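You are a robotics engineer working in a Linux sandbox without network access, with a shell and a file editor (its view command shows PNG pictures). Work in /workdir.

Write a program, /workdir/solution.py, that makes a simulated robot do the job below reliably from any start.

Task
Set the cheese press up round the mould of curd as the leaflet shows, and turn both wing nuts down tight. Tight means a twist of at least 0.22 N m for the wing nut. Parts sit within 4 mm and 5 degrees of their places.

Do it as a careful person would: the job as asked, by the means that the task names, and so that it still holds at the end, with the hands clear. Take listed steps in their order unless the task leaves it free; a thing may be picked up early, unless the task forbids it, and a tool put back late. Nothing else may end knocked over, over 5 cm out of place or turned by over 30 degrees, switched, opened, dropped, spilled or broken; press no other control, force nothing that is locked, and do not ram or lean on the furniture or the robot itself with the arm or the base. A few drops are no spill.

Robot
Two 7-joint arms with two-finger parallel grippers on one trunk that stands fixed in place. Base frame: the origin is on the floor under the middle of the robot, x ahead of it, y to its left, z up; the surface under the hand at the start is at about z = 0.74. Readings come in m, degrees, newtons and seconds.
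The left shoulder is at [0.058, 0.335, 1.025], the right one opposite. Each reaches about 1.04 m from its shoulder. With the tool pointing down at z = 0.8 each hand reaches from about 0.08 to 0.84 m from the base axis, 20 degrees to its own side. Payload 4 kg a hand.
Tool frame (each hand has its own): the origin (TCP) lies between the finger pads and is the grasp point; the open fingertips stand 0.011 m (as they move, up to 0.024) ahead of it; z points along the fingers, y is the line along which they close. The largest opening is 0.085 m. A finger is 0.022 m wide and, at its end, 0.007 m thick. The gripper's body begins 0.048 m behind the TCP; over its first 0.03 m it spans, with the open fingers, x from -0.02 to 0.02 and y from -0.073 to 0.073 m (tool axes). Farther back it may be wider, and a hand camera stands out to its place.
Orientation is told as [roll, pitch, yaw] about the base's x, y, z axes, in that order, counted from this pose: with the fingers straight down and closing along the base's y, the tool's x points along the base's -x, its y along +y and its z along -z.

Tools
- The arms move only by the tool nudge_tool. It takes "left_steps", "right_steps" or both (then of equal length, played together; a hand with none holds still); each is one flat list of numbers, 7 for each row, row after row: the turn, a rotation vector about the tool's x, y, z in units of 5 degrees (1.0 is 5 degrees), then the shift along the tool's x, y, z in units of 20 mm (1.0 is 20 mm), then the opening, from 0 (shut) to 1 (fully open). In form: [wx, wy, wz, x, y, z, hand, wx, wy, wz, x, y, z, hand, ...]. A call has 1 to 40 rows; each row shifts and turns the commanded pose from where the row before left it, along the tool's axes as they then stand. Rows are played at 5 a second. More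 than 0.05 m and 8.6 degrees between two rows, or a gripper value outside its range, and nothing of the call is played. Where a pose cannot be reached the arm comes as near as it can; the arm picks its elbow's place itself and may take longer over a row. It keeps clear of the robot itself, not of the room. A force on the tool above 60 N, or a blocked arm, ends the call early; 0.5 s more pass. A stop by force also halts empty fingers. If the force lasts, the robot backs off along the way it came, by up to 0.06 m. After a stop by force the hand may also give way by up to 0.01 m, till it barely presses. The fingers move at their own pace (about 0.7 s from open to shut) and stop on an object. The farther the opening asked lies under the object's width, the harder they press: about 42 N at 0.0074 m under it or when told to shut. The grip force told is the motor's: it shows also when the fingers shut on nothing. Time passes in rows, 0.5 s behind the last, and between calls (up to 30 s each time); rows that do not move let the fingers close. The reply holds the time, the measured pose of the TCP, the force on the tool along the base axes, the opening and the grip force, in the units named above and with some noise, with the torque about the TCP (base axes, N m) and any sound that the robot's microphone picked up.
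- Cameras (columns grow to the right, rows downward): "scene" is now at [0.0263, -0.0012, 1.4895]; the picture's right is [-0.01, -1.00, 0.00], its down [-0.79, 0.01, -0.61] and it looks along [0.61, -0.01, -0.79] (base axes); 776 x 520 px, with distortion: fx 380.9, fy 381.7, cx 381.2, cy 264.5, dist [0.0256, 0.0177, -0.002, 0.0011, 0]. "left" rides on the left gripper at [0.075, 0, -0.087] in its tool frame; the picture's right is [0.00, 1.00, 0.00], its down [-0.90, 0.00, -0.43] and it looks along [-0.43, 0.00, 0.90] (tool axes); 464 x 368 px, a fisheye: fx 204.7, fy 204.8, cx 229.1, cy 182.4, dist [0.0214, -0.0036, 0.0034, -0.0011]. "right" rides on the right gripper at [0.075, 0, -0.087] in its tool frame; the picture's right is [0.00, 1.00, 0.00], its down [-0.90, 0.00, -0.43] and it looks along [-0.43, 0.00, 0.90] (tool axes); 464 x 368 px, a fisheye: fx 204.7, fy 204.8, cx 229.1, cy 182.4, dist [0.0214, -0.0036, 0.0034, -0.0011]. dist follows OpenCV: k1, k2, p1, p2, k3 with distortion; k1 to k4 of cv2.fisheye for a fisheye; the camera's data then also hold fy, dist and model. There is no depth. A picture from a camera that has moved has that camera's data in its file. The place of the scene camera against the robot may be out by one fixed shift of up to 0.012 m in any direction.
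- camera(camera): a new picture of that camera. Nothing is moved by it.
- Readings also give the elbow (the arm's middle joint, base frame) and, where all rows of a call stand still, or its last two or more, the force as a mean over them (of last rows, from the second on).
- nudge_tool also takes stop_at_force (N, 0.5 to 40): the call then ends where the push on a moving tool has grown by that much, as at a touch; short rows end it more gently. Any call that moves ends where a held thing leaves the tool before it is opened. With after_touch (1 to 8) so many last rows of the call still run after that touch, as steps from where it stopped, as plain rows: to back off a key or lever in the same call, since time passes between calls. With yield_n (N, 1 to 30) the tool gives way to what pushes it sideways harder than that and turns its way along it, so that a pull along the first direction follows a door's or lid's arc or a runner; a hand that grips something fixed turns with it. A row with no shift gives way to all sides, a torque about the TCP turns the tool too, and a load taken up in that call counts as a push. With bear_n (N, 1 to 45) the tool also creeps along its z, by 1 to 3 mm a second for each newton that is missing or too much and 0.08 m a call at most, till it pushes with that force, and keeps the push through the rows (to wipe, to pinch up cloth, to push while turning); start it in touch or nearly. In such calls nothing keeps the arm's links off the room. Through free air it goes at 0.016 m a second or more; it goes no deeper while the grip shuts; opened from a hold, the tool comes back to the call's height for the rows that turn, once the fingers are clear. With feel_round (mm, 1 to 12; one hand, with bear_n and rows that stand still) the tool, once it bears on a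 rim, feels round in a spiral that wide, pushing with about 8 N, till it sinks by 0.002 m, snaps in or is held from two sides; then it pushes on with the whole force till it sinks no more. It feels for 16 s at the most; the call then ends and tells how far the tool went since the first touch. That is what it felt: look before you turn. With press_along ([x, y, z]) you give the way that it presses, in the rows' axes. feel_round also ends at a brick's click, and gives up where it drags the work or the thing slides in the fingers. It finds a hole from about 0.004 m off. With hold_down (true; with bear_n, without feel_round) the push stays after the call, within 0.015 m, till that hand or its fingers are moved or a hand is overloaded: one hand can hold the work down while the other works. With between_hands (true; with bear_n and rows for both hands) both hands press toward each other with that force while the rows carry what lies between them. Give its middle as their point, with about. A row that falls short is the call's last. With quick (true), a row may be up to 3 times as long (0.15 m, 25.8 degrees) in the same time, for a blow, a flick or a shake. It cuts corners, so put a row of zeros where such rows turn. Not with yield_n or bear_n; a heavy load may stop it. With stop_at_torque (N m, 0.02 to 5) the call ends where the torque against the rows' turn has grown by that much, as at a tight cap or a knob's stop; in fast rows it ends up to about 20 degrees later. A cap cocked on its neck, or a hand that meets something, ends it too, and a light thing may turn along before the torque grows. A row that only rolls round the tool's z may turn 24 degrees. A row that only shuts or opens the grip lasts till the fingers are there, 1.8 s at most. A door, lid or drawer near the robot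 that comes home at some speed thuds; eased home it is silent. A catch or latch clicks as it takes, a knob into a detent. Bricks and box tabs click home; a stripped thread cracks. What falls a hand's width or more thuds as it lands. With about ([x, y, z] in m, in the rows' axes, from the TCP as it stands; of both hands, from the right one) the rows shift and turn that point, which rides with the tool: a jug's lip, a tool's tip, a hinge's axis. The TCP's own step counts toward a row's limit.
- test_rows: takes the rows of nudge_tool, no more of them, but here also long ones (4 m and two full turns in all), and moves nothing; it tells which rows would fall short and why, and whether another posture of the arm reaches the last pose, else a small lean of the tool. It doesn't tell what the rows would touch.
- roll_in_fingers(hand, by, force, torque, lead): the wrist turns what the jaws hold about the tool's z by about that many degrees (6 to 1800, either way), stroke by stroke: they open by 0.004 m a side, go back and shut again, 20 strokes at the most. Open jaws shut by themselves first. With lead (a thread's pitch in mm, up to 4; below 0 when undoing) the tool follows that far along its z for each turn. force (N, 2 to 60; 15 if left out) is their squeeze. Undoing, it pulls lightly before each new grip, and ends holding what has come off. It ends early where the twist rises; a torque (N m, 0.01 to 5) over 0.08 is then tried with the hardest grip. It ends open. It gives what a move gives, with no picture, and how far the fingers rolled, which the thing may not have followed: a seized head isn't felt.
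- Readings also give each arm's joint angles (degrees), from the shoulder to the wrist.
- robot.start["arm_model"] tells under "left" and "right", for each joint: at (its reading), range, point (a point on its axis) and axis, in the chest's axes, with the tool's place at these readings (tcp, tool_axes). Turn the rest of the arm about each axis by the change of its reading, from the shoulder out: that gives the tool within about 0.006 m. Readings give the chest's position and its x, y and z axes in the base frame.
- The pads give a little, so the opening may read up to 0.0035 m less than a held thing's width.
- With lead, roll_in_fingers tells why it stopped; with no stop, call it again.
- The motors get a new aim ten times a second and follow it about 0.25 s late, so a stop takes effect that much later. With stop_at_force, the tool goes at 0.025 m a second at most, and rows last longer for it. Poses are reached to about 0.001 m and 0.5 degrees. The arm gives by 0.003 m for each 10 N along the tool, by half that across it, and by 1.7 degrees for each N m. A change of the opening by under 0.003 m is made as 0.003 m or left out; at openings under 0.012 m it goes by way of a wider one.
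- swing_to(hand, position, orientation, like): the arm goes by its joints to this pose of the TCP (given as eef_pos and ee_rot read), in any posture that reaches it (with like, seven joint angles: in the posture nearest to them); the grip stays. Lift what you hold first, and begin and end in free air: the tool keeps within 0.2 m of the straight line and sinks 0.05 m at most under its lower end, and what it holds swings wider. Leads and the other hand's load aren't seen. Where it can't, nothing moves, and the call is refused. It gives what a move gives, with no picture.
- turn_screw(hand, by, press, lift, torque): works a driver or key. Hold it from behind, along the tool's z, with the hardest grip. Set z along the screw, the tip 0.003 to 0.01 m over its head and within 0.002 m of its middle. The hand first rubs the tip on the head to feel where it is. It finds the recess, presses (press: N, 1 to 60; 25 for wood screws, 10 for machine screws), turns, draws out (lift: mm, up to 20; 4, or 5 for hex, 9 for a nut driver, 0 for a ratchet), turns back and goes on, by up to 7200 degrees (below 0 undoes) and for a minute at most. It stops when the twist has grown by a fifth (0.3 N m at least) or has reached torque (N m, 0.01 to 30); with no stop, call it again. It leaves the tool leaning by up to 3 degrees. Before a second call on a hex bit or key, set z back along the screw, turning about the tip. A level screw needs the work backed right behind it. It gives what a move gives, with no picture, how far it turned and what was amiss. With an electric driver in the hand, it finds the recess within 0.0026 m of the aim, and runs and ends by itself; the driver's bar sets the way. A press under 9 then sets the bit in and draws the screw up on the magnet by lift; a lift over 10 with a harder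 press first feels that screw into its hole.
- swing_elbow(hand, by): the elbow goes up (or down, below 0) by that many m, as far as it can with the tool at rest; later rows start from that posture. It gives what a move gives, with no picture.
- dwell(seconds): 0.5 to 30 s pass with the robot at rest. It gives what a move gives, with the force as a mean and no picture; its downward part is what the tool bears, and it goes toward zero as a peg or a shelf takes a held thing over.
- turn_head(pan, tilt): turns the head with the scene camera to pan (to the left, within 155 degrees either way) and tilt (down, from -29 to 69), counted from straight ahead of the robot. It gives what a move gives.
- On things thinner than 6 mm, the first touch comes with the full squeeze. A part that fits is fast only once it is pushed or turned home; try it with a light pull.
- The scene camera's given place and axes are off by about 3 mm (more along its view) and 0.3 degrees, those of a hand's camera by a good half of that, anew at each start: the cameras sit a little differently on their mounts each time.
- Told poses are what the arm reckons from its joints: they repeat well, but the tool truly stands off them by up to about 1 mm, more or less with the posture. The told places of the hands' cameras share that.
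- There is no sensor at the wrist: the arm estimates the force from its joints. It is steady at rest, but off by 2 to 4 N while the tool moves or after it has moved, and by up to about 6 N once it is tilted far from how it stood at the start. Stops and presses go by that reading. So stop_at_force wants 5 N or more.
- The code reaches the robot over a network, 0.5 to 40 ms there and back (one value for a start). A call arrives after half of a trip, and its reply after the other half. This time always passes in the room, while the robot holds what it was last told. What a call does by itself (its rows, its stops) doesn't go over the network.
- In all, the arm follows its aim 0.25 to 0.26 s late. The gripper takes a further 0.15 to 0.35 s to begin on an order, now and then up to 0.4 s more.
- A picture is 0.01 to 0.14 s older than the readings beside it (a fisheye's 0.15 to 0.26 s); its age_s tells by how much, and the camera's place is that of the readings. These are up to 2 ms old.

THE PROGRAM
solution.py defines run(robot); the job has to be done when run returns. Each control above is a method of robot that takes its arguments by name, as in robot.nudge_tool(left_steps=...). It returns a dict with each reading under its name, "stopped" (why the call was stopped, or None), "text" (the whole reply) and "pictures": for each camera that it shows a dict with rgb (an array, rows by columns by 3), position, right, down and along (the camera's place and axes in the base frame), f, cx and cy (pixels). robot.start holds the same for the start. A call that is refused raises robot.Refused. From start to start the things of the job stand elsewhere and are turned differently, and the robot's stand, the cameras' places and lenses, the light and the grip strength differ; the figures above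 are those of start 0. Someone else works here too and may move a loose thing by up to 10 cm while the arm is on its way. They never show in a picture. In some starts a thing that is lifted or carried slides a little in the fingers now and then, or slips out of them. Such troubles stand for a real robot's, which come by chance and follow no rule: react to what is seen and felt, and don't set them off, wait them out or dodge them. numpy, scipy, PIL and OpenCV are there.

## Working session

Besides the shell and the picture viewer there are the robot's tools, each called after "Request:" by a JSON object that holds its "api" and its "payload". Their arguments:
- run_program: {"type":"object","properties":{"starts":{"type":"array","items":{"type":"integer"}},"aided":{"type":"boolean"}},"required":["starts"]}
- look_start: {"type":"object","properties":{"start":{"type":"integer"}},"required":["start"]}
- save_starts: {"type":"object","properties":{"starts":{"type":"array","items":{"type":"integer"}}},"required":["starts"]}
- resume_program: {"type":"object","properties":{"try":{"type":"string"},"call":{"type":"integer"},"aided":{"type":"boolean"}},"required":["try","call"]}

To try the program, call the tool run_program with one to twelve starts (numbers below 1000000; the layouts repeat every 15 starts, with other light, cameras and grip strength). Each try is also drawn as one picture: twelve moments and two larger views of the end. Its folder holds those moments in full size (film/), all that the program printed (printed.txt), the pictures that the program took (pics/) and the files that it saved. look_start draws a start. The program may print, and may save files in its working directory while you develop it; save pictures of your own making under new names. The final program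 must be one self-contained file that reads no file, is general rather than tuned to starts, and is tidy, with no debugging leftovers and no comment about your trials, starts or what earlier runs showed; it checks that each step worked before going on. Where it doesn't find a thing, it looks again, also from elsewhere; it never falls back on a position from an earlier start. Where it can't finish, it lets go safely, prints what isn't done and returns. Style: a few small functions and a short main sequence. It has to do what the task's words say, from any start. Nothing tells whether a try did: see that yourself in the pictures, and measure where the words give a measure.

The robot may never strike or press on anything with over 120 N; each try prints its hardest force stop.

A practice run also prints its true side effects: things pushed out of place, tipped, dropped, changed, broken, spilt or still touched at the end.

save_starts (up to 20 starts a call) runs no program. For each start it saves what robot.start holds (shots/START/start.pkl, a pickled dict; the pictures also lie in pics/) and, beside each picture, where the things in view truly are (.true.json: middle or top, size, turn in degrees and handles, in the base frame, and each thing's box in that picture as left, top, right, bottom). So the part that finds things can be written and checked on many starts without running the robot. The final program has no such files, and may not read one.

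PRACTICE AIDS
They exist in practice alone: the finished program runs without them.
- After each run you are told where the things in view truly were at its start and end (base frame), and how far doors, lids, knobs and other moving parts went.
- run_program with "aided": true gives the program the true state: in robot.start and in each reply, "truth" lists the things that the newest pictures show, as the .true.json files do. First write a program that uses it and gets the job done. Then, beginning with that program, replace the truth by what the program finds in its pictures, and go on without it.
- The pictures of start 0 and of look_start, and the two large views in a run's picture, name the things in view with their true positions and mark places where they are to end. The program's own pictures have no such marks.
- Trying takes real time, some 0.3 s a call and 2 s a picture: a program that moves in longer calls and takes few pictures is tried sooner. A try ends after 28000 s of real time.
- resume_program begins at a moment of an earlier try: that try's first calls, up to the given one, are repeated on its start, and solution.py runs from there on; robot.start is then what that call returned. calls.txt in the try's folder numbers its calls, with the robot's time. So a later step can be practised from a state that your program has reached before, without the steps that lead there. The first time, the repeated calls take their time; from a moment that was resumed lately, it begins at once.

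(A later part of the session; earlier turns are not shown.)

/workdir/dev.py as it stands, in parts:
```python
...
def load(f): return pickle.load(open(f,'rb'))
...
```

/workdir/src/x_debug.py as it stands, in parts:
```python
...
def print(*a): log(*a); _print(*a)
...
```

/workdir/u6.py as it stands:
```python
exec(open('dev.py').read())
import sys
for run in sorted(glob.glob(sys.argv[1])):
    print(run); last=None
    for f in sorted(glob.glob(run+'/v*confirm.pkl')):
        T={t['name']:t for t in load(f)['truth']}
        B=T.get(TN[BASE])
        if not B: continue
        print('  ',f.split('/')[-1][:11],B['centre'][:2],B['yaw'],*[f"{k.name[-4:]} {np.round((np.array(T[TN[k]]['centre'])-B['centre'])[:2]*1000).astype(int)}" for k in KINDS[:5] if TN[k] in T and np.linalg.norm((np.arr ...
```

View /workdir/pics/a.png

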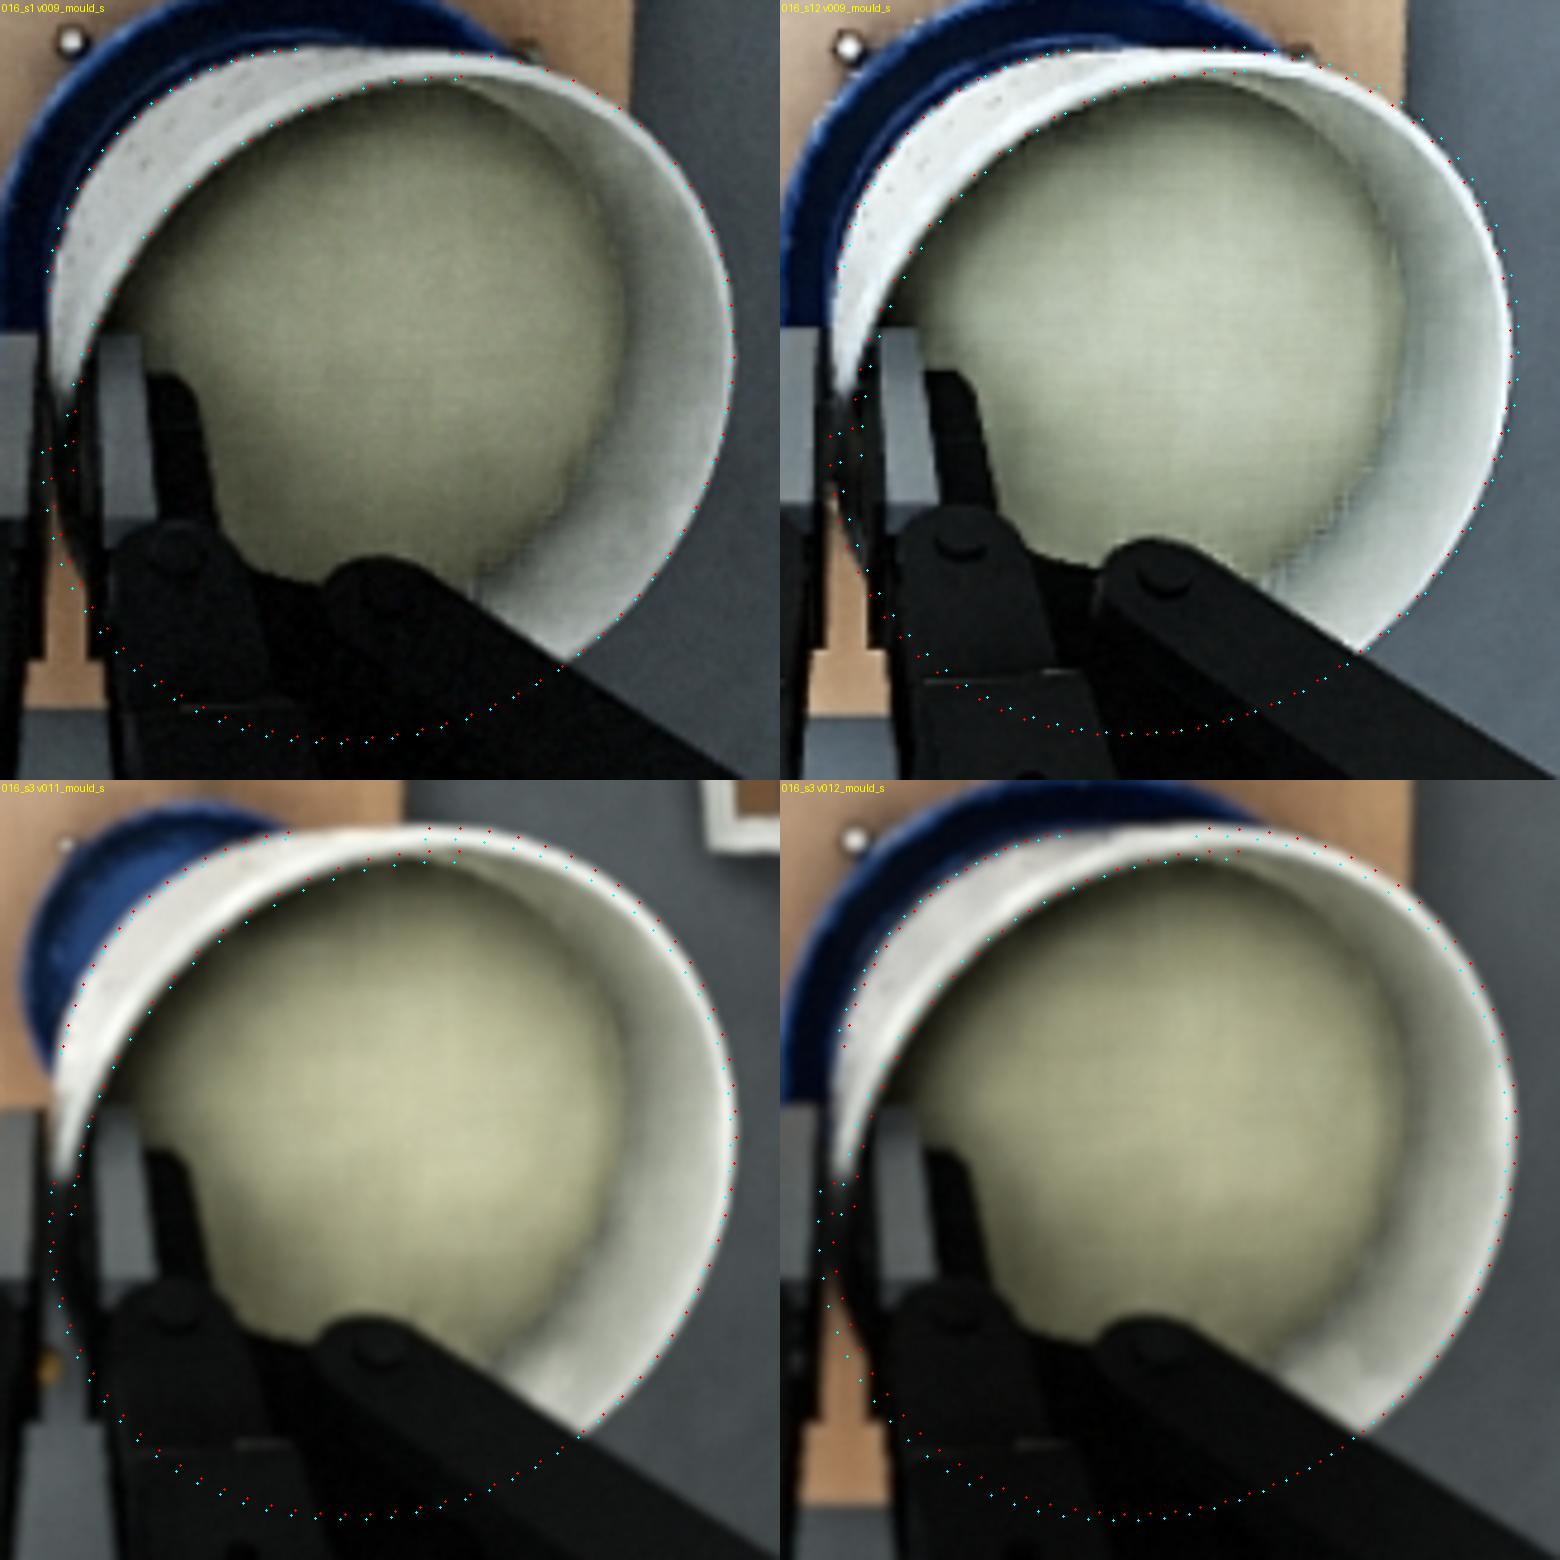

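```bash
cd /workdir; grep -h -E "STOP|SOUND" runs/016*/log.txt | cut -c1-260 | head -20; grep -n -A40 "PLACED wing nut" runs/016_start1/log.txt | tail -60 | cut -c1-200; for s in 0 1 3 12; do tail -3 runs/016_start$s/printed.txt; done
```

```text
2871 STOP stopped in row 1 (right hand): the held thing left the tool; the commanded pose is now the measured one
82 STOP stopped in row 4 (left hand): the held thing left the tool; the commanded pose is now the measured one
162 STOP stopped in row 5 (right hand): the held thing left the tool; the commanded pose is now the measured one
639 STOP stopped in row 6 (left hand): the held thing left the tool; the commanded pose is now the measured one
564:2299 PLACED wing nut [ 86.9   0.3 190. ]
565-2299 plan wing nut left cost 4 from [0.67 0.36] h 63 tilt -30 to [0.65 0.34] h 60 tilt 60
566-2315    v153 find wing nut lying 0.53 [0.662 0.355] err [-0.2  1.5  0.5] truetilt 90
567-2321    lower pick_up short 0.3 F [ 1.9 -1.4  2.6] w 0.0625
568-2339    lower set_down short 1.9 F [2.2 0.7 2.6] w 0.0419
569-2343 plan wing nut left cost 0 from [0.66 0.35] h -30 tilt 20 to [ 0.61 -0.08] h -105 tilt 20
570-2359    v154 find wing nut  0.75 [0.664 0.353] err [ 0.1 -0.2  0. ] truetilt 0 yaw 0.0
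571-2365    lower pick_up short -0.5 F [ 0.4 -1.   2.4] w 0.0364
572-2373    v155 sight_load wing nut m 0.58 vis 0.94 moved [ 0.3  0.5 -1.7] tilt 0.9 err [ 0.6  0.3 -1.7] truetilt 0 yaw 0.0
573-2373    v155 sight_base press base m 0.75 vis 0.53 moved [0.7 0.3 0. ] tilt 0.0 err [1.5 0.2 0. ] truetilt 0 yaw -0.3
574-2376    v156 sight_load wing nut m 0.51 vis 0.94 moved [-0.4 -0.  -0.6] tilt 0.3 err [-0.   0.  -2.8] truetilt 1 yaw 1.0
575-2376    v156 sight_base press base m 0.76 vis 0.54 moved [-0.5 -0.3  0. ] tilt 0.0 err [ 1.  -0.2  0. ] truetilt 0 yaw -0.1
576-2376    v156 line_up rod m 0.64 vis 1.00 moved [-0.  -0.6  0. ] tilt 0.0 err [ 0.7 -0.8]
577-2379    lower insert short 3.1 F [ 0.2 -0.9  6.7] w 0.0167
578-2383    v157 sight_load wing nut m 0.51 vis 0.95 moved [ 0.3  0.3 -0.4] tilt 0.4 err [ 0.5  0.6 -2.9] truetilt 1 yaw 1.0
579-2383    v157 sight_base press base m 0.76 vis 0.56 moved [-0.3  0.3  0. ] tilt 0.0 err [0.7 0.1 0. ] truetilt 0 yaw 0.0
580-2383    v157 line_up rod m 0.66 vis 1.00 moved [-1.  -1.2  0. ] tilt 0.0 err [-0.3 -1.1]
581-2387    lower insert short 0.1 F [ 1.4 -0.6  2.2] w 0.0167
582-2393    v158 confirm wing nut m 0.60 vis 1.00 moved [-0.7 -0.2  0. ] tilt 0.0 err [-0.  -0.1 -1. ] truetilt 0 yaw 2.1
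583-2393    v158 sight_base press base m 0.75 vis 0.85 moved [ 0.2 -0.3  0. ] tilt 0.0 err [ 0.8 -0.2  0. ] truetilt 0 yaw -0.1
584:2393 PLACED wing nut [-87.9   0.8 190. ]
585-2404    lower turn_nut short 0.1 F [-0.3 -1.   2.6] w 0.0553
586-2523 turned 10 1715
587-2546    lower turn_nut short -0.2 F [ 1.  -0.6  1.2] w 0.0547
588-2662 turned 10 1742
589-2675    lower turn_nut short 0.2 F [1.3 0.7 0.2] w 0.0556
590-2726    twist -0.02 w 0.0223
591-2790    twist 0.00 w 0.022
592-2795    twist -0.01 w 0.022
593-2831    twist 0.00 w 0.0301
594-2837    twist -0.01 w 0.0209
595-2842    twist 0.04 w 0.0229
596-2847    twist 0.01 w 0.0229
597-2853    twist 0.07 w 0.0229
598-2858    twist -0.02 w 0.0229
599-2864    twist 0.00 w 0.0232
600-2869    twist -0.03 w 0.0236
601-2871 STOP stopped in row 1 (right hand): the held thing left the tool; the commanded pose is now the measured one
602-2871 Not finished: the right arm was stopped: stopped in row 1 (right hand): the held thing left the tool; the commanded pose is now the measured one.
603-2882 cpu 385
the brass collar is not where it was seen; trying again
Not finished: the brass collar could not be set in its place.
t 2190.0
the base is not where it was; trying again
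Not finished: the right arm was stopped: stopped in row 1 (right hand): the held thing left the tool; the commanded pose is now the measured one.
t 2882.3
the brass collar is not where it was seen; trying again
Not finished: the brass collar could not be set in its place.
t 2243.5
the base is not where it was; trying again
Not finished: the metal bar could not be set in its place.
t 1074.2
```

```bash
cd /workdir; sed -i 's/^THRESHOLD.*//' t10.py; time python3 t10.py 15 27 2>&1 | tail -14
```

```text
time 12.023191928863525
brass collar 24 score [0.45 0.49 0.52] err [2. 8.] yaw [0. 0. 0.] bad [] miss []
cheese mould 12 score [0.68 0.72 0.74] err [2. 4.] yaw [0. 0. 0.] bad [] miss []
metal bar 12 score [0.53 0.6  0.62] err [2. 3.] yaw [0. 0. 1.] bad [] miss []
pressing disc 12 score [0.62 0.63 0.65] err [2. 6.] yaw [0. 0. 0.] bad [] miss []
pusher block 12 score [0.58 0.59 0.6 ] err [2. 7.] yaw [0. 0. 0.] bad [] miss []
spring 24 score [0.39 0.44 0.47] err [2. 9.] yaw [0. 0. 0.] bad [(np.float32(0.28), 17, (np.float64(0.68), np.float64(0.32))), (np.float32(0.21), 26, (np.float64(0.35), np.float64(0.32)))] miss []
whey dish 12 score [0.57 0.57 0.58] err [5. 7.] yaw [0. 0. 0.] bad [] miss []
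wing nut 24 score [0.55 0.58 0.63] err [2. 9.] yaw [ 1.  2. 16.] bad [(np.float32(0.38), 17, (np.float64(0.65), np.float64(0.29))), (np.float32(0.38), 15, (np.float64(0.66), np.float64(0.35)))] miss []
wooden bar 12 score [0.59 0.61 0.64] err [2. 7.] yaw [0. 0. 1.] bad [] miss []
real	3m31.120s
user	3m37.813s
sys	0m2.202s
```

```bash
cd /workdir; grep -n "" runs/016_start1/calls.txt | awk -F'[ ,]+' '1' | tail -100 | cut -c1-170; grep -E "PLACED|lower insert" runs/016_start1/log.txt | cut -c1-100 | tail -40
```

```text
1453:1453 2686.2 s nudge_tool
1454:1454 2686.9 s nudge_tool
1455:1455 2688.2 s nudge_tool
1456:1456 2701.2 s nudge_tool
1457:1457 2708.8 s nudge_tool
1458:1458 2710.2 s nudge_tool
1459:1459 2714.3 s nudge_tool
1460:1460 2715.0 s nudge_tool
1461:1461 2715.7 s nudge_tool
1462:1462 2716.4 s nudge_tool
1463:1463 2717.1 s nudge_tool
1464:1464 2718.2 s nudge_tool
1465:1465 2723.0 s nudge_tool
1466:1466 2724.1 s dwell
1467:1467 2725.2 s nudge_tool
1468:1468 2726.3 s dwell
1469:1469 2727.4 s nudge_tool
1470:1470 2735.9 s nudge_tool
1471:1471 2742.4 s nudge_tool
1472:1472 2743.7 s nudge_tool
1473:1473 2748.0 s nudge_tool
1474:1474 2748.7 s nudge_tool
1475:1475 2749.4 s nudge_tool
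1476:1476 2750.2 s nudge_tool
1477:1477 2750.9 s nudge_tool
1478:1478 2752.2 s nudge_tool
1479:1479 2762.8 s nudge_tool
1480:1480 2770.7 s nudge_tool
1481:1481 2772.0 s nudge_tool
1482:1482 2776.1 s nudge_tool
1483:1483 2776.8 s nudge_tool
1484:1484 2777.5 s nudge_tool
1485:1485 2778.3 s nudge_tool
1486:1486 2779.6 s nudge_tool
1487:1487 2786.5 s nudge_tool
1488:1488 2787.6 s dwell
1489:1489 2788.7 s nudge_tool
1490:1490 2789.8 s dwell
1491:1491 2790.9 s nudge_tool
1492:1492 2792.1 s nudge_tool
1493:1493 2793.2 s dwell
1494:1494 2794.3 s nudge_tool
1495:1495 2795.4 s dwell
1496:1496 2796.5 s nudge_tool
1497:1497 2805.0 s nudge_tool
1498:1498 2808.5 s nudge_tool
1499:1499 2809.7 s nudge_tool
1500:1500 2813.8 s nudge_tool
1501:1501 2814.5 s nudge_tool
1502:1502 2815.2 s nudge_tool
1503:1503 2815.9 s nudge_tool
1504:1504 2816.6 s nudge_tool
1505:1505 2817.9 s nudge_tool
1506:1506 2826.4 s nudge_tool
1507:1507 2827.7 s nudge_tool
1508:1508 2828.8 s dwell
1509:1509 2829.9 s nudge_tool
1510:1510 2831.0 s dwell
1511:1511 2832.1 s nudge_tool
1512:1512 2833.4 s nudge_tool
1513:1513 2834.5 s dwell
1514:1514 2835.6 s nudge_tool
1515:1515 2836.7 s dwell
1516:1516 2837.8 s nudge_tool
1517:1517 2839.0 s nudge_tool
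1518:1518 2840.1 s dwell
1519:1519 2841.0 s nudge_tool
1520:1520 2842.1 s dwell
1521:1521 2843.2 s nudge_tool
1522:1522 2844.1 s nudge_tool
1523:1523 2845.2 s dwell
1524:1524 2846.3 s nudge_tool
1525:1525 2847.4 s dwell
1526:1526 2848.7 s nudge_tool
1527:1527 2849.9 s nudge_tool
1528:1528 2851.1 s dwell
1529:1529 2852.0 s nudge_tool
1530:1530 2853.1 s dwell
1531:1531 2854.0 s nudge_tool
1532:1532 2854.9 s nudge_tool
1533:1533 2856.1 s dwell
1534:1534 2857.2 s nudge_tool
1535:1535 2858.3 s dwell
1536:1536 2859.4 s nudge_tool
1537:1537 2860.3 s nudge_tool
1538:1538 2861.4 s dwell
1539:1539 2862.5 s nudge_tool
1540:1540 2863.6 s dwell
1541:1541 2864.7 s nudge_tool
1542:1542 2865.7 s nudge_tool
1543:1543 2866.8 s dwell
1544:1544 2867.9 s nudge_tool
1545:1545 2869.0 s dwell
1546:1546 2871.0 s nudge_tool
1547:1547 2872.6 s nudge_tool
1548:1548 2873.3 s nudge_tool
1549:1549 2875.8 s swing_to
1550:1550 2877.8 s swing_to
1551:1551 2881.4 s swing_to
1552:1552 2882.3 s nudge_tool
78    lower insert short 1.9 F [ 2.  -2.1  5.1] w 0.004
84 PLACED whey dish [ 0.4  1.7 30. ]
133    lower insert short 0.6 F [-0.5  0.6 -1.9] w 0.0049
139 PLACED cheese mould [ 0.5  2.4 34. ]
182    lower insert short 1.5 F [ 1.5 -1.3  2.7] w 0.022
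188 PLACED pressing disc [ 2.5  5.6 68. ]
229    lower insert short -0.0 F [2.1 0.3 3.2] w 0.0416
234 PLACED pusher block [ 0.6  2.2 78. ]
1800    lower insert short -1.2 F [ 0.2 -1.   2.8] w 0.034
1806 PLACED wooden bar [ -1.   1. 114.]
1856    lower insert short -0.3 F [-0.3 -0.6  2.5] w 0.0184
1861 PLACED spring [ 89.5   0.8 132. ]
1932    lower insert short 0.9 F [0.3 1.5 0.6] w 0.0193
1937 PLACED spring [-87.8   1.6 132. ]
1969    lower insert short 5.3 F [0.  3.4 5.9] w 0.0281
1976 PLACED metal bar [  2.    0.4 164. ]
2017    lower insert short 19.4 F [ 1.2 -1.   0.4] w 0.022
2029    lower insert short 4.7 F [5.  0.1 6.3] w 0.022
2035 PLACED brass collar [-89.    2.1 174. ]
2197    lower insert short 22.8 F [ 0.6 -0.5  1.9] w 0.022
2208    lower insert short 8.8 F [-1.9  2.3  2.5] w 0.022
2214 PLACED brass collar [ 88.    1.1 174. ]
2293    lower insert short 0.7 F [1.2 0.6 3.4] w 0.0167
2299 PLACED wing nut [ 86.9   0.3 190. ]
2379    lower insert short 3.1 F [ 0.2 -0.9  6.7] w 0.0167
2387    lower insert short 0.1 F [ 1.4 -0.6  2.2] w 0.0167
2393 PLACED wing nut [-87.9   0.8 190. ]
```

View /workdir/runs/016_start1/film.png

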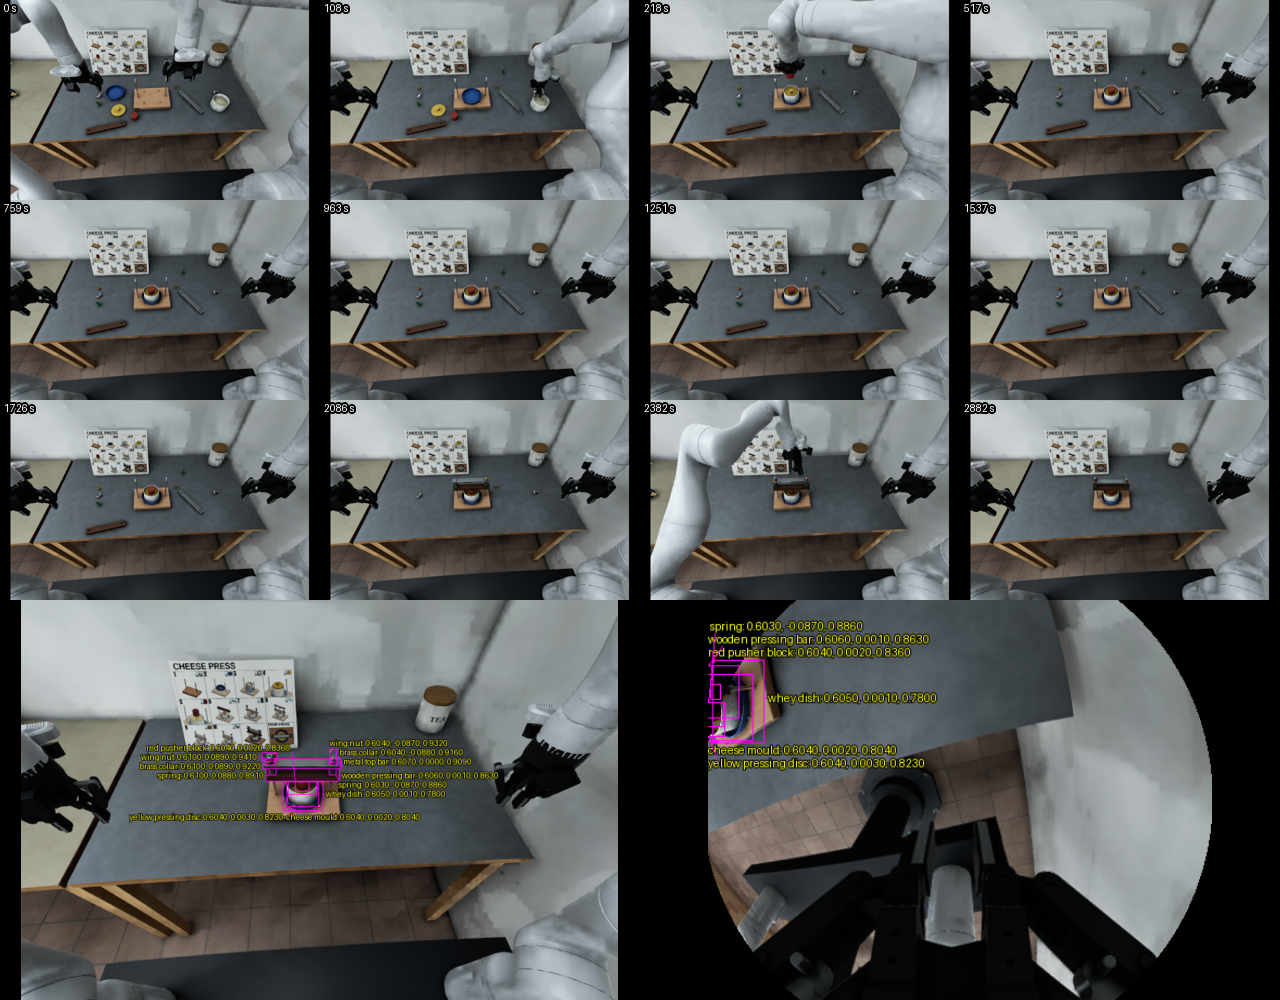

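```bash
cd /workdir; cat src/x_nut.py; for r in 011_start1 012_start1; do echo == $r; wc -l runs/$r/calls.txt; tail -1 runs/$r/calls.txt; cut -c1-190 runs/$r/printed.txt | tail -70; done
```

```text
def still(a):
    a.read(a.robot.dwell(seconds=0.6)); return a.moment[2]
def run(robot):
    arms=[Arm(robot,'left'),Arm(robot,'right')]
    for a,y in zip(arms,(0.088,-0.088)):
        T=shot(a,'scene','scene'); c=np.array([0.61,y,0.94]); t=near(T,'wing nut',c); print(brief(t))
        mid=azimuth_of(c-a.shoulder)
        h=mid+110+((t['yaw']-mid-110+90)%180-90)
        z=0.930+0.003+fingertip(0.022)
        a.opening=0.05
        a.travel(tool_pose([0.61,y,z+0.05],mid,0))
        a.move(tool_pose([0.61,y,z+0.05],h,0),turn=22)
        a.settle(tool_pose([0.61,y,z],h,0)); say(a,'down')
        done=False
        for k in range(16):
            a.grip(0.022); p=a.aim[:3,3]
            if k<10:
                a.move(tool_pose(p,h-110,0),turn=23); a.move(tool_pose(p,h-219,0),turn=23)
                print(k,brief(near(a.reply['truth'],'wing nut',c)),a.reply['time_s'])
            else:
                for d in range(39,220,15):
                    a.move(tool_pose(p,h-d,0),turn=8); m1=still(a); w=a.width; t=near(a.reply['truth'],'wing nut',c); yaw=a.coordinates(a.pose)[3]
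                    a.grip(0.028); m2=still(a)
                    mb=near(a.reply['truth'],'metal top bar',c)
                    print(k,d,'dM',round(m1-m2,3),'m',m1,'w',w,'hand',round(yaw,1),t['yaw'],t['foot_top_z'],'bar',mb['yaw'],mb['tilt'],mb['centre'],a.force,a.reply.get('sound'))
                    if abs(m1-m2)>0.33: done=True; break
                    a.grip(0.022)
            a.grip(0.05)
            if done: break
            a.move(tool_pose(p,h-110,0),turn=23); a.move(tool_pose(p-UP*0.0006,h,0),turn=23)
        print(a.reply['text'])
        a.move(shifted(a.aim,UP*0.05)); T=shot(a,'nut_after')
        for t in T: print('   ',brief(t))
        a.park()
== 011_start1
461 runs/011_start1/calls.txt
461 740.0 s nudge_tool
('wing nut', [0.61, 0.088, 0.941], 60.0, 0, [0.93, 0.952])
above left t 628.8 p [0.6103 0.0876 1.0071] err [ 0.3 -0.4 -0.1] F [-0.5  0.6  0.5] M [ 0.06 -0.16 -0.06] w 0.05 j [23. 43. -1. 49.  1. 88. -0.] 
wound left t 630.6 p [0.6096 0.0881 1.0066] err [-0.4  0.1 -0.6] F [-1.  -0.1  0.6] M [ 0.15 -0.25  0.17] w 0.05 j [ 43.  48.  52.  52. -36.  93. -65.] 
down left t 631.5 p [0.6101 0.0881 0.9575] err [0.1 0.1 0.3] F [-0.8 -0.6  1. ] M [ 0.19 -0.28  0.27] w 0.05 j [ 44.  50.  50.  59. -36.  86. -63.] 
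turn0 left t 637.5 p [0.6103 0.0884 0.9576] err [0.3 0.4 0.4] F [ 0.5 -0.9 -0.7] M [ 0.22 -0.49  0.12] w 0.0223 j [  1.  57. -65.  56.  50.  91. 109.] 
      ('wing nut', [0.61, 0.088, 0.94], -121.0, 0, [0.929, 0.951]) dM -0.17 None
      released dM 0.05
turn1 left t 649.0 p [0.6103 0.0881 0.957 ] err [0. 0. 0.] F [-0.1 -0.9  0.1] M [ 0.42 -0.07  0.21] w 0.022 j [  2.  56. -63.  56.  48.  90. 108.] stopped in row 5 (left hand): the torque gr
      ('wing nut', [0.61, 0.088, 0.939], 59.0, 0, [0.928, 0.95]) dM 0.29 stopped in row 5 (left hand): the torque grew by the amount asked; the commanded pose is now the measured one
      released dM 0.01
    ('whey dish', [0.611, 0.001, 0.78], -117.0, 0, [0.77, 0.79])
    ('cheese mould', [0.61, 0.0, 0.804], -72.0, 0, [0.774, 0.834])
    ('yellow pressing disc', [0.611, 0.001, 0.823], -75.0, 0, [0.808, 0.839])
    ('red pusher block', [0.612, 0.001, 0.836], 165.0, 0, [0.818, 0.854])
    ('wooden pressing bar', [0.611, 0.001, 0.863], 90.0, 0, [0.854, 0.872])
    ('metal top bar', [0.61, 0.001, 0.909], 90.0, 0, [0.904, 0.914])
    ('spring', [0.61, 0.088, 0.888], -74.0, 0, [0.872, 0.904])
    ('brass collar', [0.61, 0.089, 0.918], -105.0, 0, [0.914, 0.923])
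    ('spring', [0.61, -0.088, 0.888], -76.0, 0, [0.872, 0.904])
    ('brass collar', [0.61, -0.087, 0.918], 17.0, 0, [0.914, 0.923])
    ('wing nut', [0.61, 0.088, 0.939], 59.0, 0, [0.928, 0.95])
    ('wing nut', [0.61, -0.088, 0.941], 89.0, 0, [0.93, 0.952])
    ('cheese press base', [0.61, 0.0, 0.838], -90.0, 0, [0.74, 0.936])
    ('leaflet', [0.96, 0.223, 0.873], -91.0, 0, [0.74, 1.005])
('wing nut', [0.61, -0.088, 0.941], 89.0, 0, [0.93, 0.952])
above right t 668.5 p [ 0.6098 -0.088   1.0075] err [-0.2  0.   0.3] F [ 0.4 -0.5 -0.2] M [-0.45  0.03 -0.07] w 0.0508 j [23. 43. -1. 50.  1. 87. -0.] 
wound right t 669.8 p [ 0.6097 -0.0887  1.0069] err [-0.3 -0.7 -0.3] F [ 1.1 -1.1  0.1] M [-0.1   0.12 -0.05] w 0.0508 j [  6.  51. -53.  49.  39.  93.  46.] 
down right t 670.8 p [ 0.6098 -0.0882  0.9575] err [-0.2 -0.2  0.3] F [-0.9 -1.2  0.7] M [-0.12 -0.03  0.04] w 0.0508 j [  4.  53. -52.  56.  39.  86.  44.] 
turn0 right t 676.4 p [ 0.6096 -0.0877  0.9579] err [-0.4  0.3  0.7] F [-0.5  1.6  1. ] M [-0.41  0.02  0.01] w 0.0216 j [  49.   56.   70.   59.  -51.   92. -126.] 
      ('wing nut', [0.61, -0.088, 0.94], -93.0, 0, [0.929, 0.951]) dM -0.04 None
      released dM 0.01
turn1 right t 687.1 p [ 0.6097 -0.0874  0.957 ] err [-0.3  0.6  0.4] F [ 0.8 -1.4  0. ] M [-0.05  0.17  0.16] w 0.022 j [  47.   52.   59.   58.  -42.   88. -130.] 
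      ('wing nut', [0.61, -0.088, 0.939], 88.0, 0, [0.928, 0.95]) dM 0.01 None
      released dM 0.09
turn2 right t 697.8 p [ 0.6096 -0.0881  0.9565] err [-0.4 -0.1  0.5] F [ 0.7 -1.4  0.2] M [ 0.   -0.02 -0.09] w 0.0223 j [  46.   52.   57.   59.  -41.   88. -130.] 
      ('wing nut', [0.61, -0.088, 0.939], -92.0, 0, [0.928, 0.95]) dM -0.23 None
      released dM 0.03
turn3 right t 709.6 p [ 0.6099 -0.0875  0.9564] err [-0.1  0.5  1. ] F [ 1.3 -1.1  1. ] M [-0.19  0.16  0.09] w 0.0229 j [  48.   54.   64.   59.  -47.   90. -128.] 
      ('wing nut', [0.61, -0.088, 0.938], 89.0, 0, [0.927, 0.949]) dM 0.11 None
      released dM 0.03
turn4 right t 720.6 p [ 0.6099 -0.088   0.9558] err [-0.1  0.   1. ] F [ 1.8 -1.7  0.5] M [ 0.    0.35 -0.02] w 0.022 j [  46.   52.   57.   59.  -41.   88. -130.] 
      ('wing nut', [0.61, -0.088, 0.938], -92.0, 0, [0.927, 0.949]) dM -0.07 None
      released dM 0.04
turn5 right t 728.2 p [ 0.6091 -0.0868  0.9545] err [0. 0. 0.] F [ 0.  -0.5  0.8] M [-0.13  0.02 -0.08] w 0.022 j [  5.  53. -51.  56.  38.  86.  25.] stopped in row 2 (right hand): the torq
      ('wing nut', [0.61, -0.088, 0.938], -92.0, 0, [0.927, 0.949]) dM 0.05 stopped in row 2 (right hand): the torque grew by the amount asked; the commanded pose is now the measured one
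      released dM 0.01
    ('whey dish', [0.611, 0.001, 0.78], -117.0, 0, [0.77, 0.79])
    ('cheese mould', [0.61, 0.0, 0.804], -72.0, 0, [0.774, 0.834])
    ('yellow pressing disc', [0.611, 0.001, 0.823], -75.0, 0, [0.808, 0.839])
    ('red pusher block', [0.612, 0.001, 0.836], 165.0, 0, [0.818, 0.854])
    ('wooden pressing bar', [0.611, 0.001, 0.863], 90.0, 0, [0.854, 0.872])
    ('metal top bar', [0.61, 0.001, 0.909], 90.0, 0, [0.904, 0.914])
    ('spring', [0.61, 0.088, 0.888], -74.0, 0, [0.872, 0.904])
    ('brass collar', [0.61, 0.089, 0.918], -105.0, 0, [0.914, 0.923])
    ('spring', [0.61, -0.088, 0.888], -76.0, 0, [0.872, 0.904])
    ('brass collar', [0.61, -0.087, 0.918], 17.0, 0, [0.914, 0.923])
    ('wing nut', [0.61, 0.088, 0.939], 59.0, 0, [0.928, 0.95])
    ('wing nut', [0.61, -0.088, 0.938], -92.0, 0, [0.927, 0.949])
    ('cheese press base', [0.61, 0.0, 0.838], -90.0, 0, [0.74, 0.936])
== 012_start1
989 runs/012_start1/calls.txt
989 1404.7 s nudge_tool
4 ('wing nut', [0.61, -0.088, 0.938], -93.0, 0, [0.927, 0.949]) 1143.3
5 ('wing nut', [0.61, -0.088, 0.937], 88.0, 0, [0.926, 0.948]) 1155.4
6 ('wing nut', [0.61, -0.088, 0.936], -91.0, 0, [0.925, 0.947]) 1167.1
7 ('wing nut', [0.61, -0.088, 0.936], 90.0, 0, [0.925, 0.947]) 1177.7
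8 ('wing nut', [0.61, -0.088, 0.935], -100.0, 0, [0.924, 0.946]) 1190.0
9 ('wing nut', [0.609, -0.088, 0.934], 84.0, 0, [0.923, 0.946]) 1202.3
10 39 dM 0.03 m -0.02 w 0.0223 hand 50.0 84.0 [0.923, 0.946] bar 90.0 1 [0.609, 0.001, 0.908] [ 1.5  1.  -0.5] None
10 54 dM 0.09 m -0.1 w 0.0229 hand 34.9 74.0 [0.923, 0.945] bar 90.0 1 [0.609, 0.001, 0.908] [ 3.  -0.1  1.7] None
10 69 dM 0.01 m 0.11 w 0.022 hand 20.1 57.0 [0.923, 0.945] bar 90.0 1 [0.609, 0.001, 0.908] [ 1.9  1.1 -0.2] None
10 84 dM 0.0 m -0.06 w 0.0223 hand 4.8 36.0 [0.923, 0.945] bar 90.0 1 [0.609, 0.001, 0.908] [1.1 0.5 0.7] None
10 99 dM -0.06 m -0.13 w 0.0229 hand -9.9 29.0 [0.923, 0.945] bar 90.0 1 [0.609, 0.001, 0.908] [-0.2  0.1 -0.2] None
10 114 dM 0.01 m -0.01 w 0.022 hand -25.0 13.0 [0.923, 0.945] bar 90.0 1 [0.609, 0.001, 0.908] [ 0.2 -0.6  0.8] None
10 129 dM 0.02 m -0.02 w 0.022 hand -39.9 -2.0 [0.923, 0.945] bar 90.0 1 [0.609, 0.001, 0.908] [ 1.8 -0.1  0.7] None
10 144 dM -0.05 m -0.08 w 0.0223 hand -55.1 -17.0 [0.923, 0.945] bar 90.0 1 [0.609, 0.0, 0.908] [ 2.2 -0.9  0. ] None
10 159 dM 0.09 m 0.19 w 0.022 hand -70.2 -33.0 [0.923, 0.945] bar 90.0 1 [0.609, 0.0, 0.908] [-0.2  0.2  2.2] None
10 174 dM 0.06 m -0.07 w 0.0223 hand -84.8 -46.0 [0.923, 0.945] bar 89.0 1 [0.609, 0.0, 0.908] [-0.2  0.4  1.5] None
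10 189 dM -0.04 m -0.12 w 0.0311 hand -99.9 -62.0 [0.923, 0.945] bar 89.0 1 [0.609, 0.0, 0.908] [-0.5  0.5  0.1] None
10 204 dM -0.07 m -0.11 w 0.0216 hand -114.8 -81.0 [0.923, 0.945] bar 89.0 1 [0.609, 0.0, 0.908] [0.1 0.1 0.9] None
10 219 dM 0.03 m -0.21 w 0.0223 hand -130.0 -97.0 [0.923, 0.945] bar 89.0 1 [0.609, 0.0, 0.908] [1.5 0.1 2.7] None
11 39 dM 0.01 m -0.19 w 0.0223 hand 50.0 -97.0 [0.923, 0.945] bar 89.0 1 [0.609, 0.0, 0.908] [ 2.1 -1.4  0.8] None
11 54 dM -0.01 m 0.08 w 0.0223 hand 35.2 -110.0 [0.923, 0.945] bar 89.0 1 [0.609, 0.0, 0.908] [0.9 0.  1.9] None
11 69 dM 0.02 m -0.23 w 0.0216 hand 20.0 -126.0 [0.923, 0.945] bar 89.0 1 [0.609, 0.0, 0.908] [ 0.2 -1.2  0.3] None
11 84 dM 0.08 m 0.07 w 0.0239 hand 4.9 -141.0 [0.923, 0.945] bar 89.0 1 [0.609, 0.0, 0.908] [ 1.  -0.2  0.1] None
11 99 dM 0.19 m 0.07 w 0.0239 hand -10.3 -155.0 [0.923, 0.945] bar 89.0 1 [0.609, 0.0, 0.908] [1.7 0.4 1.3] None
11 114 dM 0.01 m 0.0 w 0.0223 hand -25.0 -171.0 [0.923, 0.945] bar 89.0 1 [0.609, 0.0, 0.908] [ 1.6  0.8 -0.3] None
11 129 dM -0.08 m -0.02 w 0.022 hand -40.2 175.0 [0.922, 0.945] bar 89.0 1 [0.609, 0.0, 0.908] [1.9 0.1 0.7] None
11 144 dM 0.02 m 0.01 w 0.0216 hand -54.8 159.0 [0.922, 0.944] bar 89.0 1 [0.609, 0.0, 0.908] [1.8 0.6 1.5] None
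11 159 dM 0.0 m -0.06 w 0.0236 hand -70.1 143.0 [0.922, 0.944] bar 89.0 1 [0.609, 0.0, 0.908] [0.9 0.4 1.5] None
11 174 dM 0.0 m -0.01 w 0.0223 hand -85.1 130.0 [0.922, 0.944] bar 89.0 1 [0.609, 0.0, 0.908] [0.9 1.2 1.6] None
11 189 dM 0.0 m 0.05 w 0.0223 hand -100.0 115.0 [0.922, 0.944] bar 89.0 0 [0.609, 0.0, 0.908] [ 0.2 -0.1  1.6] None
11 204 dM 0.0 m 0.09 w 0.022 hand -114.8 100.0 [0.922, 0.944] bar 89.0 0 [0.609, 0.0, 0.908] [1.1 0.8 0.7] None
11 219 dM -0.09 m -0.01 w 0.0229 hand -130.0 89.0 [0.922, 0.944] bar 89.0 0 [0.609, 0.0, 0.908] [1.7 1.9 0.3] None
12 39 dM 0.09 m 0.03 w 0.0229 hand 50.0 89.0 [0.922, 0.944] bar 89.0 0 [0.609, 0.0, 0.908] [0.1 0.1 1.5] None
12 54 dM 0.35 m 0.84 w 0.0292 hand 37.1 85.0 [0.922, 0.944] bar 86.0 0 [0.613, 0.002, 0.908] [-4.1  3.5  0.1] None
time_s: 1392.6
left_eef_pos: [0.3603, 0.4199, 1.0299]
left_ee_rot: [-0.1, 0.0, -165.0]
left_force: [0.6, -0.2, -0.1]
left_mean force: [0.58, -0.27, -0.06]
left_moment: [0.13, -0.16, -0.03]
left_grip_width: 0.05
left_grip_force: 0.0
left_joint angles: [64.1, 8.6, 92.0, 108.9, -9.0, 71.6, 15.8]
left_elbow: [0.1009, 0.273, 1.44]
right_eef_pos: [0.608, -0.0856, 0.952]
right_ee_rot: [0.0, 0.0, -143.9]
right_force: [0.2, 0.3, -0.1]
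right_mean force: [-0.03, 0.66, -0.05]
right_moment: [-0.25, 0.19, 0.01]
right_grip_width: 0.0508
right_grip_force: 0.1
right_joint angles: [-0.3, 62.3, -77.3, 56.6, 60.1, 95.4, -18.5]
right_elbow: [0.4289, -0.3419, 1.2258]
right joints allow a turn about the tool's z of: [170.0, -200.0]
chest position: [0.0001, -0.0001, 1.0248]
chest axes: [[1.0, 0.0, 0.0], [0.0, 1.0, 0.0], [0.0, 0.0, 1.0]]
head pan, tilt: [-3.3, 52.8]
    ('whey dish', [0.614, 0.002, 0.779], -120.0, 0, [0.769, 0.79])
    ('cheese mould', [0.613, 0.002, 0.803], -75.0, 0, [0.773, 0.833])
    ('yellow pressing disc', [0.614, 0.002, 0.822], -78.0, 0, [0.807, 0.838])
    ('red pusher block', [0.615, 0.001, 0.835], 161.0, 0, [0.817, 0.853])
    ('wooden pressing bar', [0.613, 0.002, 0.862], 86.0, 0, [0.852, 0.871])
    ('metal top bar', [0.613, 0.002, 0.908], 86.0, 0, [0.902, 0.913])
    ('spring', [0.618, 0.09, 0.886], -77.0, 0, [0.87, 0.902])
    ('brass collar', [0.618, 0.09, 0.916], -110.0, 0, [0.912, 0.921])
    ('spring', [0.607, -0.086, 0.887], -80.0, 0, [0.871, 0.903])
    ('brass collar', [0.607, -0.086, 0.918], 11.0, 0, [0.913, 0.922])
    ('wing nut', [0.619, 0.09, 0.932], 3.0, 0, [0.921, 0.943])
    ('wing nut', [0.608, -0.086, 0.933], 85.0, 0, [0.922, 0.944])
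    ('cheese press base', [0.613, 0.002, 0.838], -94.0, 0, [0.74, 0.936])
```

```bash
cd /workdir; cut -c1-170 runs/012_start1/printed.txt | head -100 | grep -E "^(9|1[0-9]) " | sed -n '1,200p' | awk '{print $1,$2,$4,$6,$8,$10,$11,$12,$13,$15,$16}' | tail -48 | head -40; python3 - <<'E'
import json
for t in json.load(open('/workdir/shots/1/pics/000_scene.true.json')):
    if 'nut' in t['name'] or 'base' in t['name']: print(t)
E
```

```text
10 174 0.06 0.13 0.0223 -113.8 -75.0 [0.923, 0.945] 90.0 0
10 189 -0.01 -0.06 0.0229 -128.6 -90.0 [0.923, 0.945] 90.0 0
10 204 0.03 -0.05 0.022 -143.9 -106.0 [0.923, 0.945] 90.0 0
10 219 0.06 0.07 0.0223 -158.7 -121.0 [0.923, 0.945] 90.0 0
11 39 0.03 -0.1 0.0223 20.9 -121.0 [0.923, 0.945] 90.0 0
11 54 0.02 -0.13 0.0229 6.0 -135.0 [0.923, 0.945] 90.0 0
11 69 0.0 -0.02 0.022 -8.9 -151.0 [0.923, 0.945] 90.0 0
11 84 0.04 -0.18 0.0223 -24.0 -166.0 [0.923, 0.945] 90.0 0
11 99 0.02 -0.17 0.0229 -39.0 180.0 [0.923, 0.945] 90.0 0
11 114 -0.01 -0.1 0.022 -53.9 164.0 [0.923, 0.945] 90.0 0
11 129 0.04 -0.09 0.0223 -69.0 149.0 [0.922, 0.944] 90.0 0
11 144 0.05 0.06 0.0229 -83.8 135.0 [0.922, 0.944] 90.0 0
11 159 0.02 0.21 0.022 -98.8 119.0 [0.922, 0.944] 90.0 0
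11 174 0.05 0.22 0.0223 -113.9 104.0 [0.922, 0.944] 90.0 0
11 189 0.03 -0.07 0.0223 -128.9 90.0 [0.922, 0.944] 90.0 0
11 204 0.0 -0.14 0.0229 -144.0 75.0 [0.922, 0.944] 90.0 1
11 219 -0.01 -0.2 0.022 -158.8 59.0 [0.922, 0.944] 90.0 1
12 39 -0.02 -0.1 0.022 21.0 59.0 [0.922, 0.944] 90.0 1
12 54 0.04 -0.1 0.0229 6.0 45.0 [0.922, 0.944] 90.0 1
12 69 0.02 0.08 0.0229 -9.1 30.0 [0.922, 0.944] 90.0 1
12 84 0.0 0.23 0.022 -23.9 14.0 [0.922, 0.944] 90.0 1
12 99 0.0 0.2 0.0223 -39.0 -1.0 [0.922, 0.944] 90.0 1
12 114 0.02 0.13 0.0229 -53.9 -15.0 [0.922, 0.944] 90.0 1
12 129 0.01 0.21 0.022 -69.0 -31.0 [0.922, 0.944] 90.0 1
12 144 0.05 0.27 0.0223 -83.9 -46.0 [0.922, 0.944] 90.0 1
12 159 0.01 0.35 0.0229 -98.8 -60.0 [0.922, 0.944] 90.0 1
12 174 0.03 -0.01 0.0229 -114.0 -75.0 [0.922, 0.944] 90.0 1
12 189 0.01 -0.05 0.0223 -128.7 -91.0 [0.922, 0.944] 90.0 1
12 204 0.03 -0.04 0.0223 -143.7 -105.0 [0.922, 0.944] 90.0 1
12 219 0.01 0.07 0.0229 -158.8 -120.0 [0.922, 0.944] 90.0 1
13 39 -0.03 0.0 0.022 21.1 -121.0 [0.922, 0.944] 90.0 1
13 54 0.0 0.05 0.0223 6.0 -136.0 [0.922, 0.944] 90.0 1
13 69 -0.01 -0.1 0.0229 -8.7 -150.0 [0.921, 0.943] 90.0 1
13 84 0.02 0.08 0.022 -24.0 -166.0 [0.921, 0.943] 90.0 1
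13 99 -0.02 0.06 0.0223 -38.7 180.0 [0.921, 0.943] 90.0 1
13 114 0.07 0.14 0.0229 -53.7 165.0 [0.921, 0.943] 90.0 1
13 129 0.02 0.07 0.022 -69.0 149.0 [0.921, 0.943] 90.0 1
13 144 0.04 0.05 0.0223 -83.8 134.0 [0.921, 0.943] 90.0 1
13 159 0.01 -0.11 0.0223 -98.8 120.0 [0.921, 0.943] 90.0 1
13 174 0.01 -0.21 0.0229 -113.9 105.0 [0.921, 0.943] 90.0 2Traceback (most recent call last):
  File "<stdin>", line 3, in <module>
TypeError: string indices must be integers, not 'str'
```

```bash
cd /workdir; grep -E "^1[34] " runs/012_start1/printed.txt | tail -12 | cut -c1-170; grep -n -A16 "right joints allow\|left joints allow" runs/012_start1/printed.txt | head -20 | cut -c1-150; python3 u6.py 'runs/016_start1' 2>&1 | tail -12
```

```text
13 129 dM 0.02 m 0.07 w 0.022 hand -69.0 149.0 [0.921, 0.943] bar 90.0 1 [0.609, 0.001, 0.909] [ 0.8 -0.4  0.3] None
13 144 dM 0.04 m 0.05 w 0.0223 hand -83.8 134.0 [0.921, 0.943] bar 90.0 1 [0.609, 0.001, 0.909] [ 0.6 -1.   0.2] None
13 159 dM 0.01 m -0.11 w 0.0223 hand -98.8 120.0 [0.921, 0.943] bar 90.0 1 [0.609, 0.001, 0.909] [ 1.3 -1.4  0.2] None
13 174 dM 0.01 m -0.21 w 0.0229 hand -113.9 105.0 [0.921, 0.943] bar 90.0 2 [0.609, 0.001, 0.909] [-0.2 -1.   1. ] None
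13 189 dM 0.0 m -0.18 w 0.022 hand -128.9 89.0 [0.921, 0.943] bar 90.0 2 [0.609, 0.001, 0.909] [ 0.3 -0.7  0.7] None
13 204 dM 0.03 m 0.01 w 0.0223 hand -144.0 74.0 [0.921, 0.943] bar 90.0 2 [0.609, 0.001, 0.909] [-0.2 -1.5  1.4] None
13 219 dM 0.02 m -0.08 w 0.0229 hand -159.0 60.0 [0.921, 0.943] bar 90.0 2 [0.609, 0.001, 0.909] [-0.5 -0.8  0.6] None
14 39 dM 0.0 m -0.1 w 0.022 hand 21.1 59.0 [0.921, 0.943] bar 90.0 2 [0.609, 0.001, 0.909] [-0.7 -1.1 -0.1] None
14 54 dM 0.03 m -0.09 w 0.0223 hand 6.1 45.0 [0.921, 0.943] bar 90.0 2 [0.609, 0.001, 0.909] [ 0.1 -1.3  0.7] None
14 69 dM -0.02 m 0.0 w 0.022 hand -8.8 26.0 [0.921, 0.943] bar 90.0 2 [0.609, 0.001, 0.909] [0.4 0.  0.7] None
14 84 dM -0.04 m -0.08 w 0.0229 hand -23.3 11.0 [0.921, 0.943] bar 90.0 2 [0.609, 0.001, 0.909] [-0.5 -1.1  1.6] None
14 99 dM 0.56 m 0.57 w 0.0259 hand -38.3 6.0 [0.921, 0.943] bar 90.0 2 [0.609, 0.001, 0.909] [-0.2 -1.   0.5] None
89:left joints allow a turn about the tool's z of: [140.0, -220.0]
90-chest position: [0.0001, -0.0001, 1.0248]
91-chest axes: [[1.0, 0.0, 0.0], [0.0, 1.0, 0.0], [0.0, 0.0, 1.0]]
92-head pan, tilt: [-3.3, 52.8]
93-    ('whey dish', [0.611, 0.0, 0.78], -117.0, 0, [0.77, 0.79])
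94-    ('cheese mould', [0.61, -0.001, 0.804], -72.0, 0, [0.774, 0.834])
95-    ('yellow pressing disc', [0.611, -0.001, 0.823], -75.0, 0, [0.808, 0.839])
96-    ('red pusher block', [0.611, -0.001, 0.836], 165.0, 0, [0.818, 0.854])
97-    ('wooden pressing bar', [0.61, 0.0, 0.863], 90.0, 2, [0.851, 0.876])
98-    ('metal top bar', [0.609, 0.001, 0.909], 90.0, 2, [0.901, 0.918])
99-    ('spring', [0.609, 0.088, 0.886], -74.0, 2, [0.869, 0.902])
100-    ('brass collar', [0.609, 0.088, 0.916], -106.0, 0, [0.912, 0.921])
101-    ('spring', [0.609, -0.088, 0.891], -77.0, 2, [0.875, 0.907])
102-    ('brass collar', [0.609, -0.088, 0.922], 16.0, 2, [0.917, 0.927])
103-    ('wing nut', [0.61, 0.088, 0.932], 5.0, 0, [0.921, 0.943])
104-    ('wing nut', [0.61, -0.088, 0.941], 89.0, 0, [0.93, 0.952])
105-    ('cheese press base', [0.61, 0.0, 0.838], -90.0, 0, [0.74, 0.936])
--
166:right joints allow a turn about the tool's z of: [170.0, -200.0]
167-chest position: [0.0001, -0.0001, 1.0248]
   v006_dish_c [0.61, 0.0] -90.0 dish [-2  0]
   v010_mould_ [0.61, 0.0] -90.0 dish [-2  0] ould [-3  1]
   v014_disc_c [0.61, 0.0] -90.0 dish [-2  0] ould [-3  1] disc [-3  1]
   v018_block_ [0.61, 0.0] -90.0 dish [-2  0] ould [-3  1] disc [-3  1] lock [-3  0]
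   v115_bar_co [0.61, 0.0] -90.0 dish [-2  0] ould [-3  1] disc [-3  1] lock [-3  0]  bar [-1 -1]
   v119_spring [0.61, 0.0] -90.0 dish [-2  0] ould [-3  1] disc [-3  1] lock [-3  0]  bar [-1 -1]
   v125_spring [0.61, 0.0] -90.0 dish [-2  0] ould [-3  1] disc [-3  1] lock [-3  0]  bar [-1 -1]
   v129_bar_co [0.61, 0.0] -90.0 dish [-2  0] ould [-3  1] disc [-3  1] lock [-3  0]  bar [-1 -1]
   v134_collar [0.61, 0.0] -90.0 dish [-2  0] ould [-3  1] disc [-3  1] lock [-3  0]  bar [-1 -1]
   v147_collar [0.61, 0.0] -90.0 dish [-2  0] ould [-3  1] disc [-3  1] lock [-3  0]  bar [-1 -1]
   v152_nut_co [0.61, 0.0] -90.0 dish [-2  0] ould [-3  1] disc [-3  0] lock [-3  0]  bar [-1 -1]
   v158_nut_co [0.61, 0.0] -90.0 dish [-2  0] ould [-3  1] disc [-3  0] lock [-3  0]  bar [-1 -1]
```

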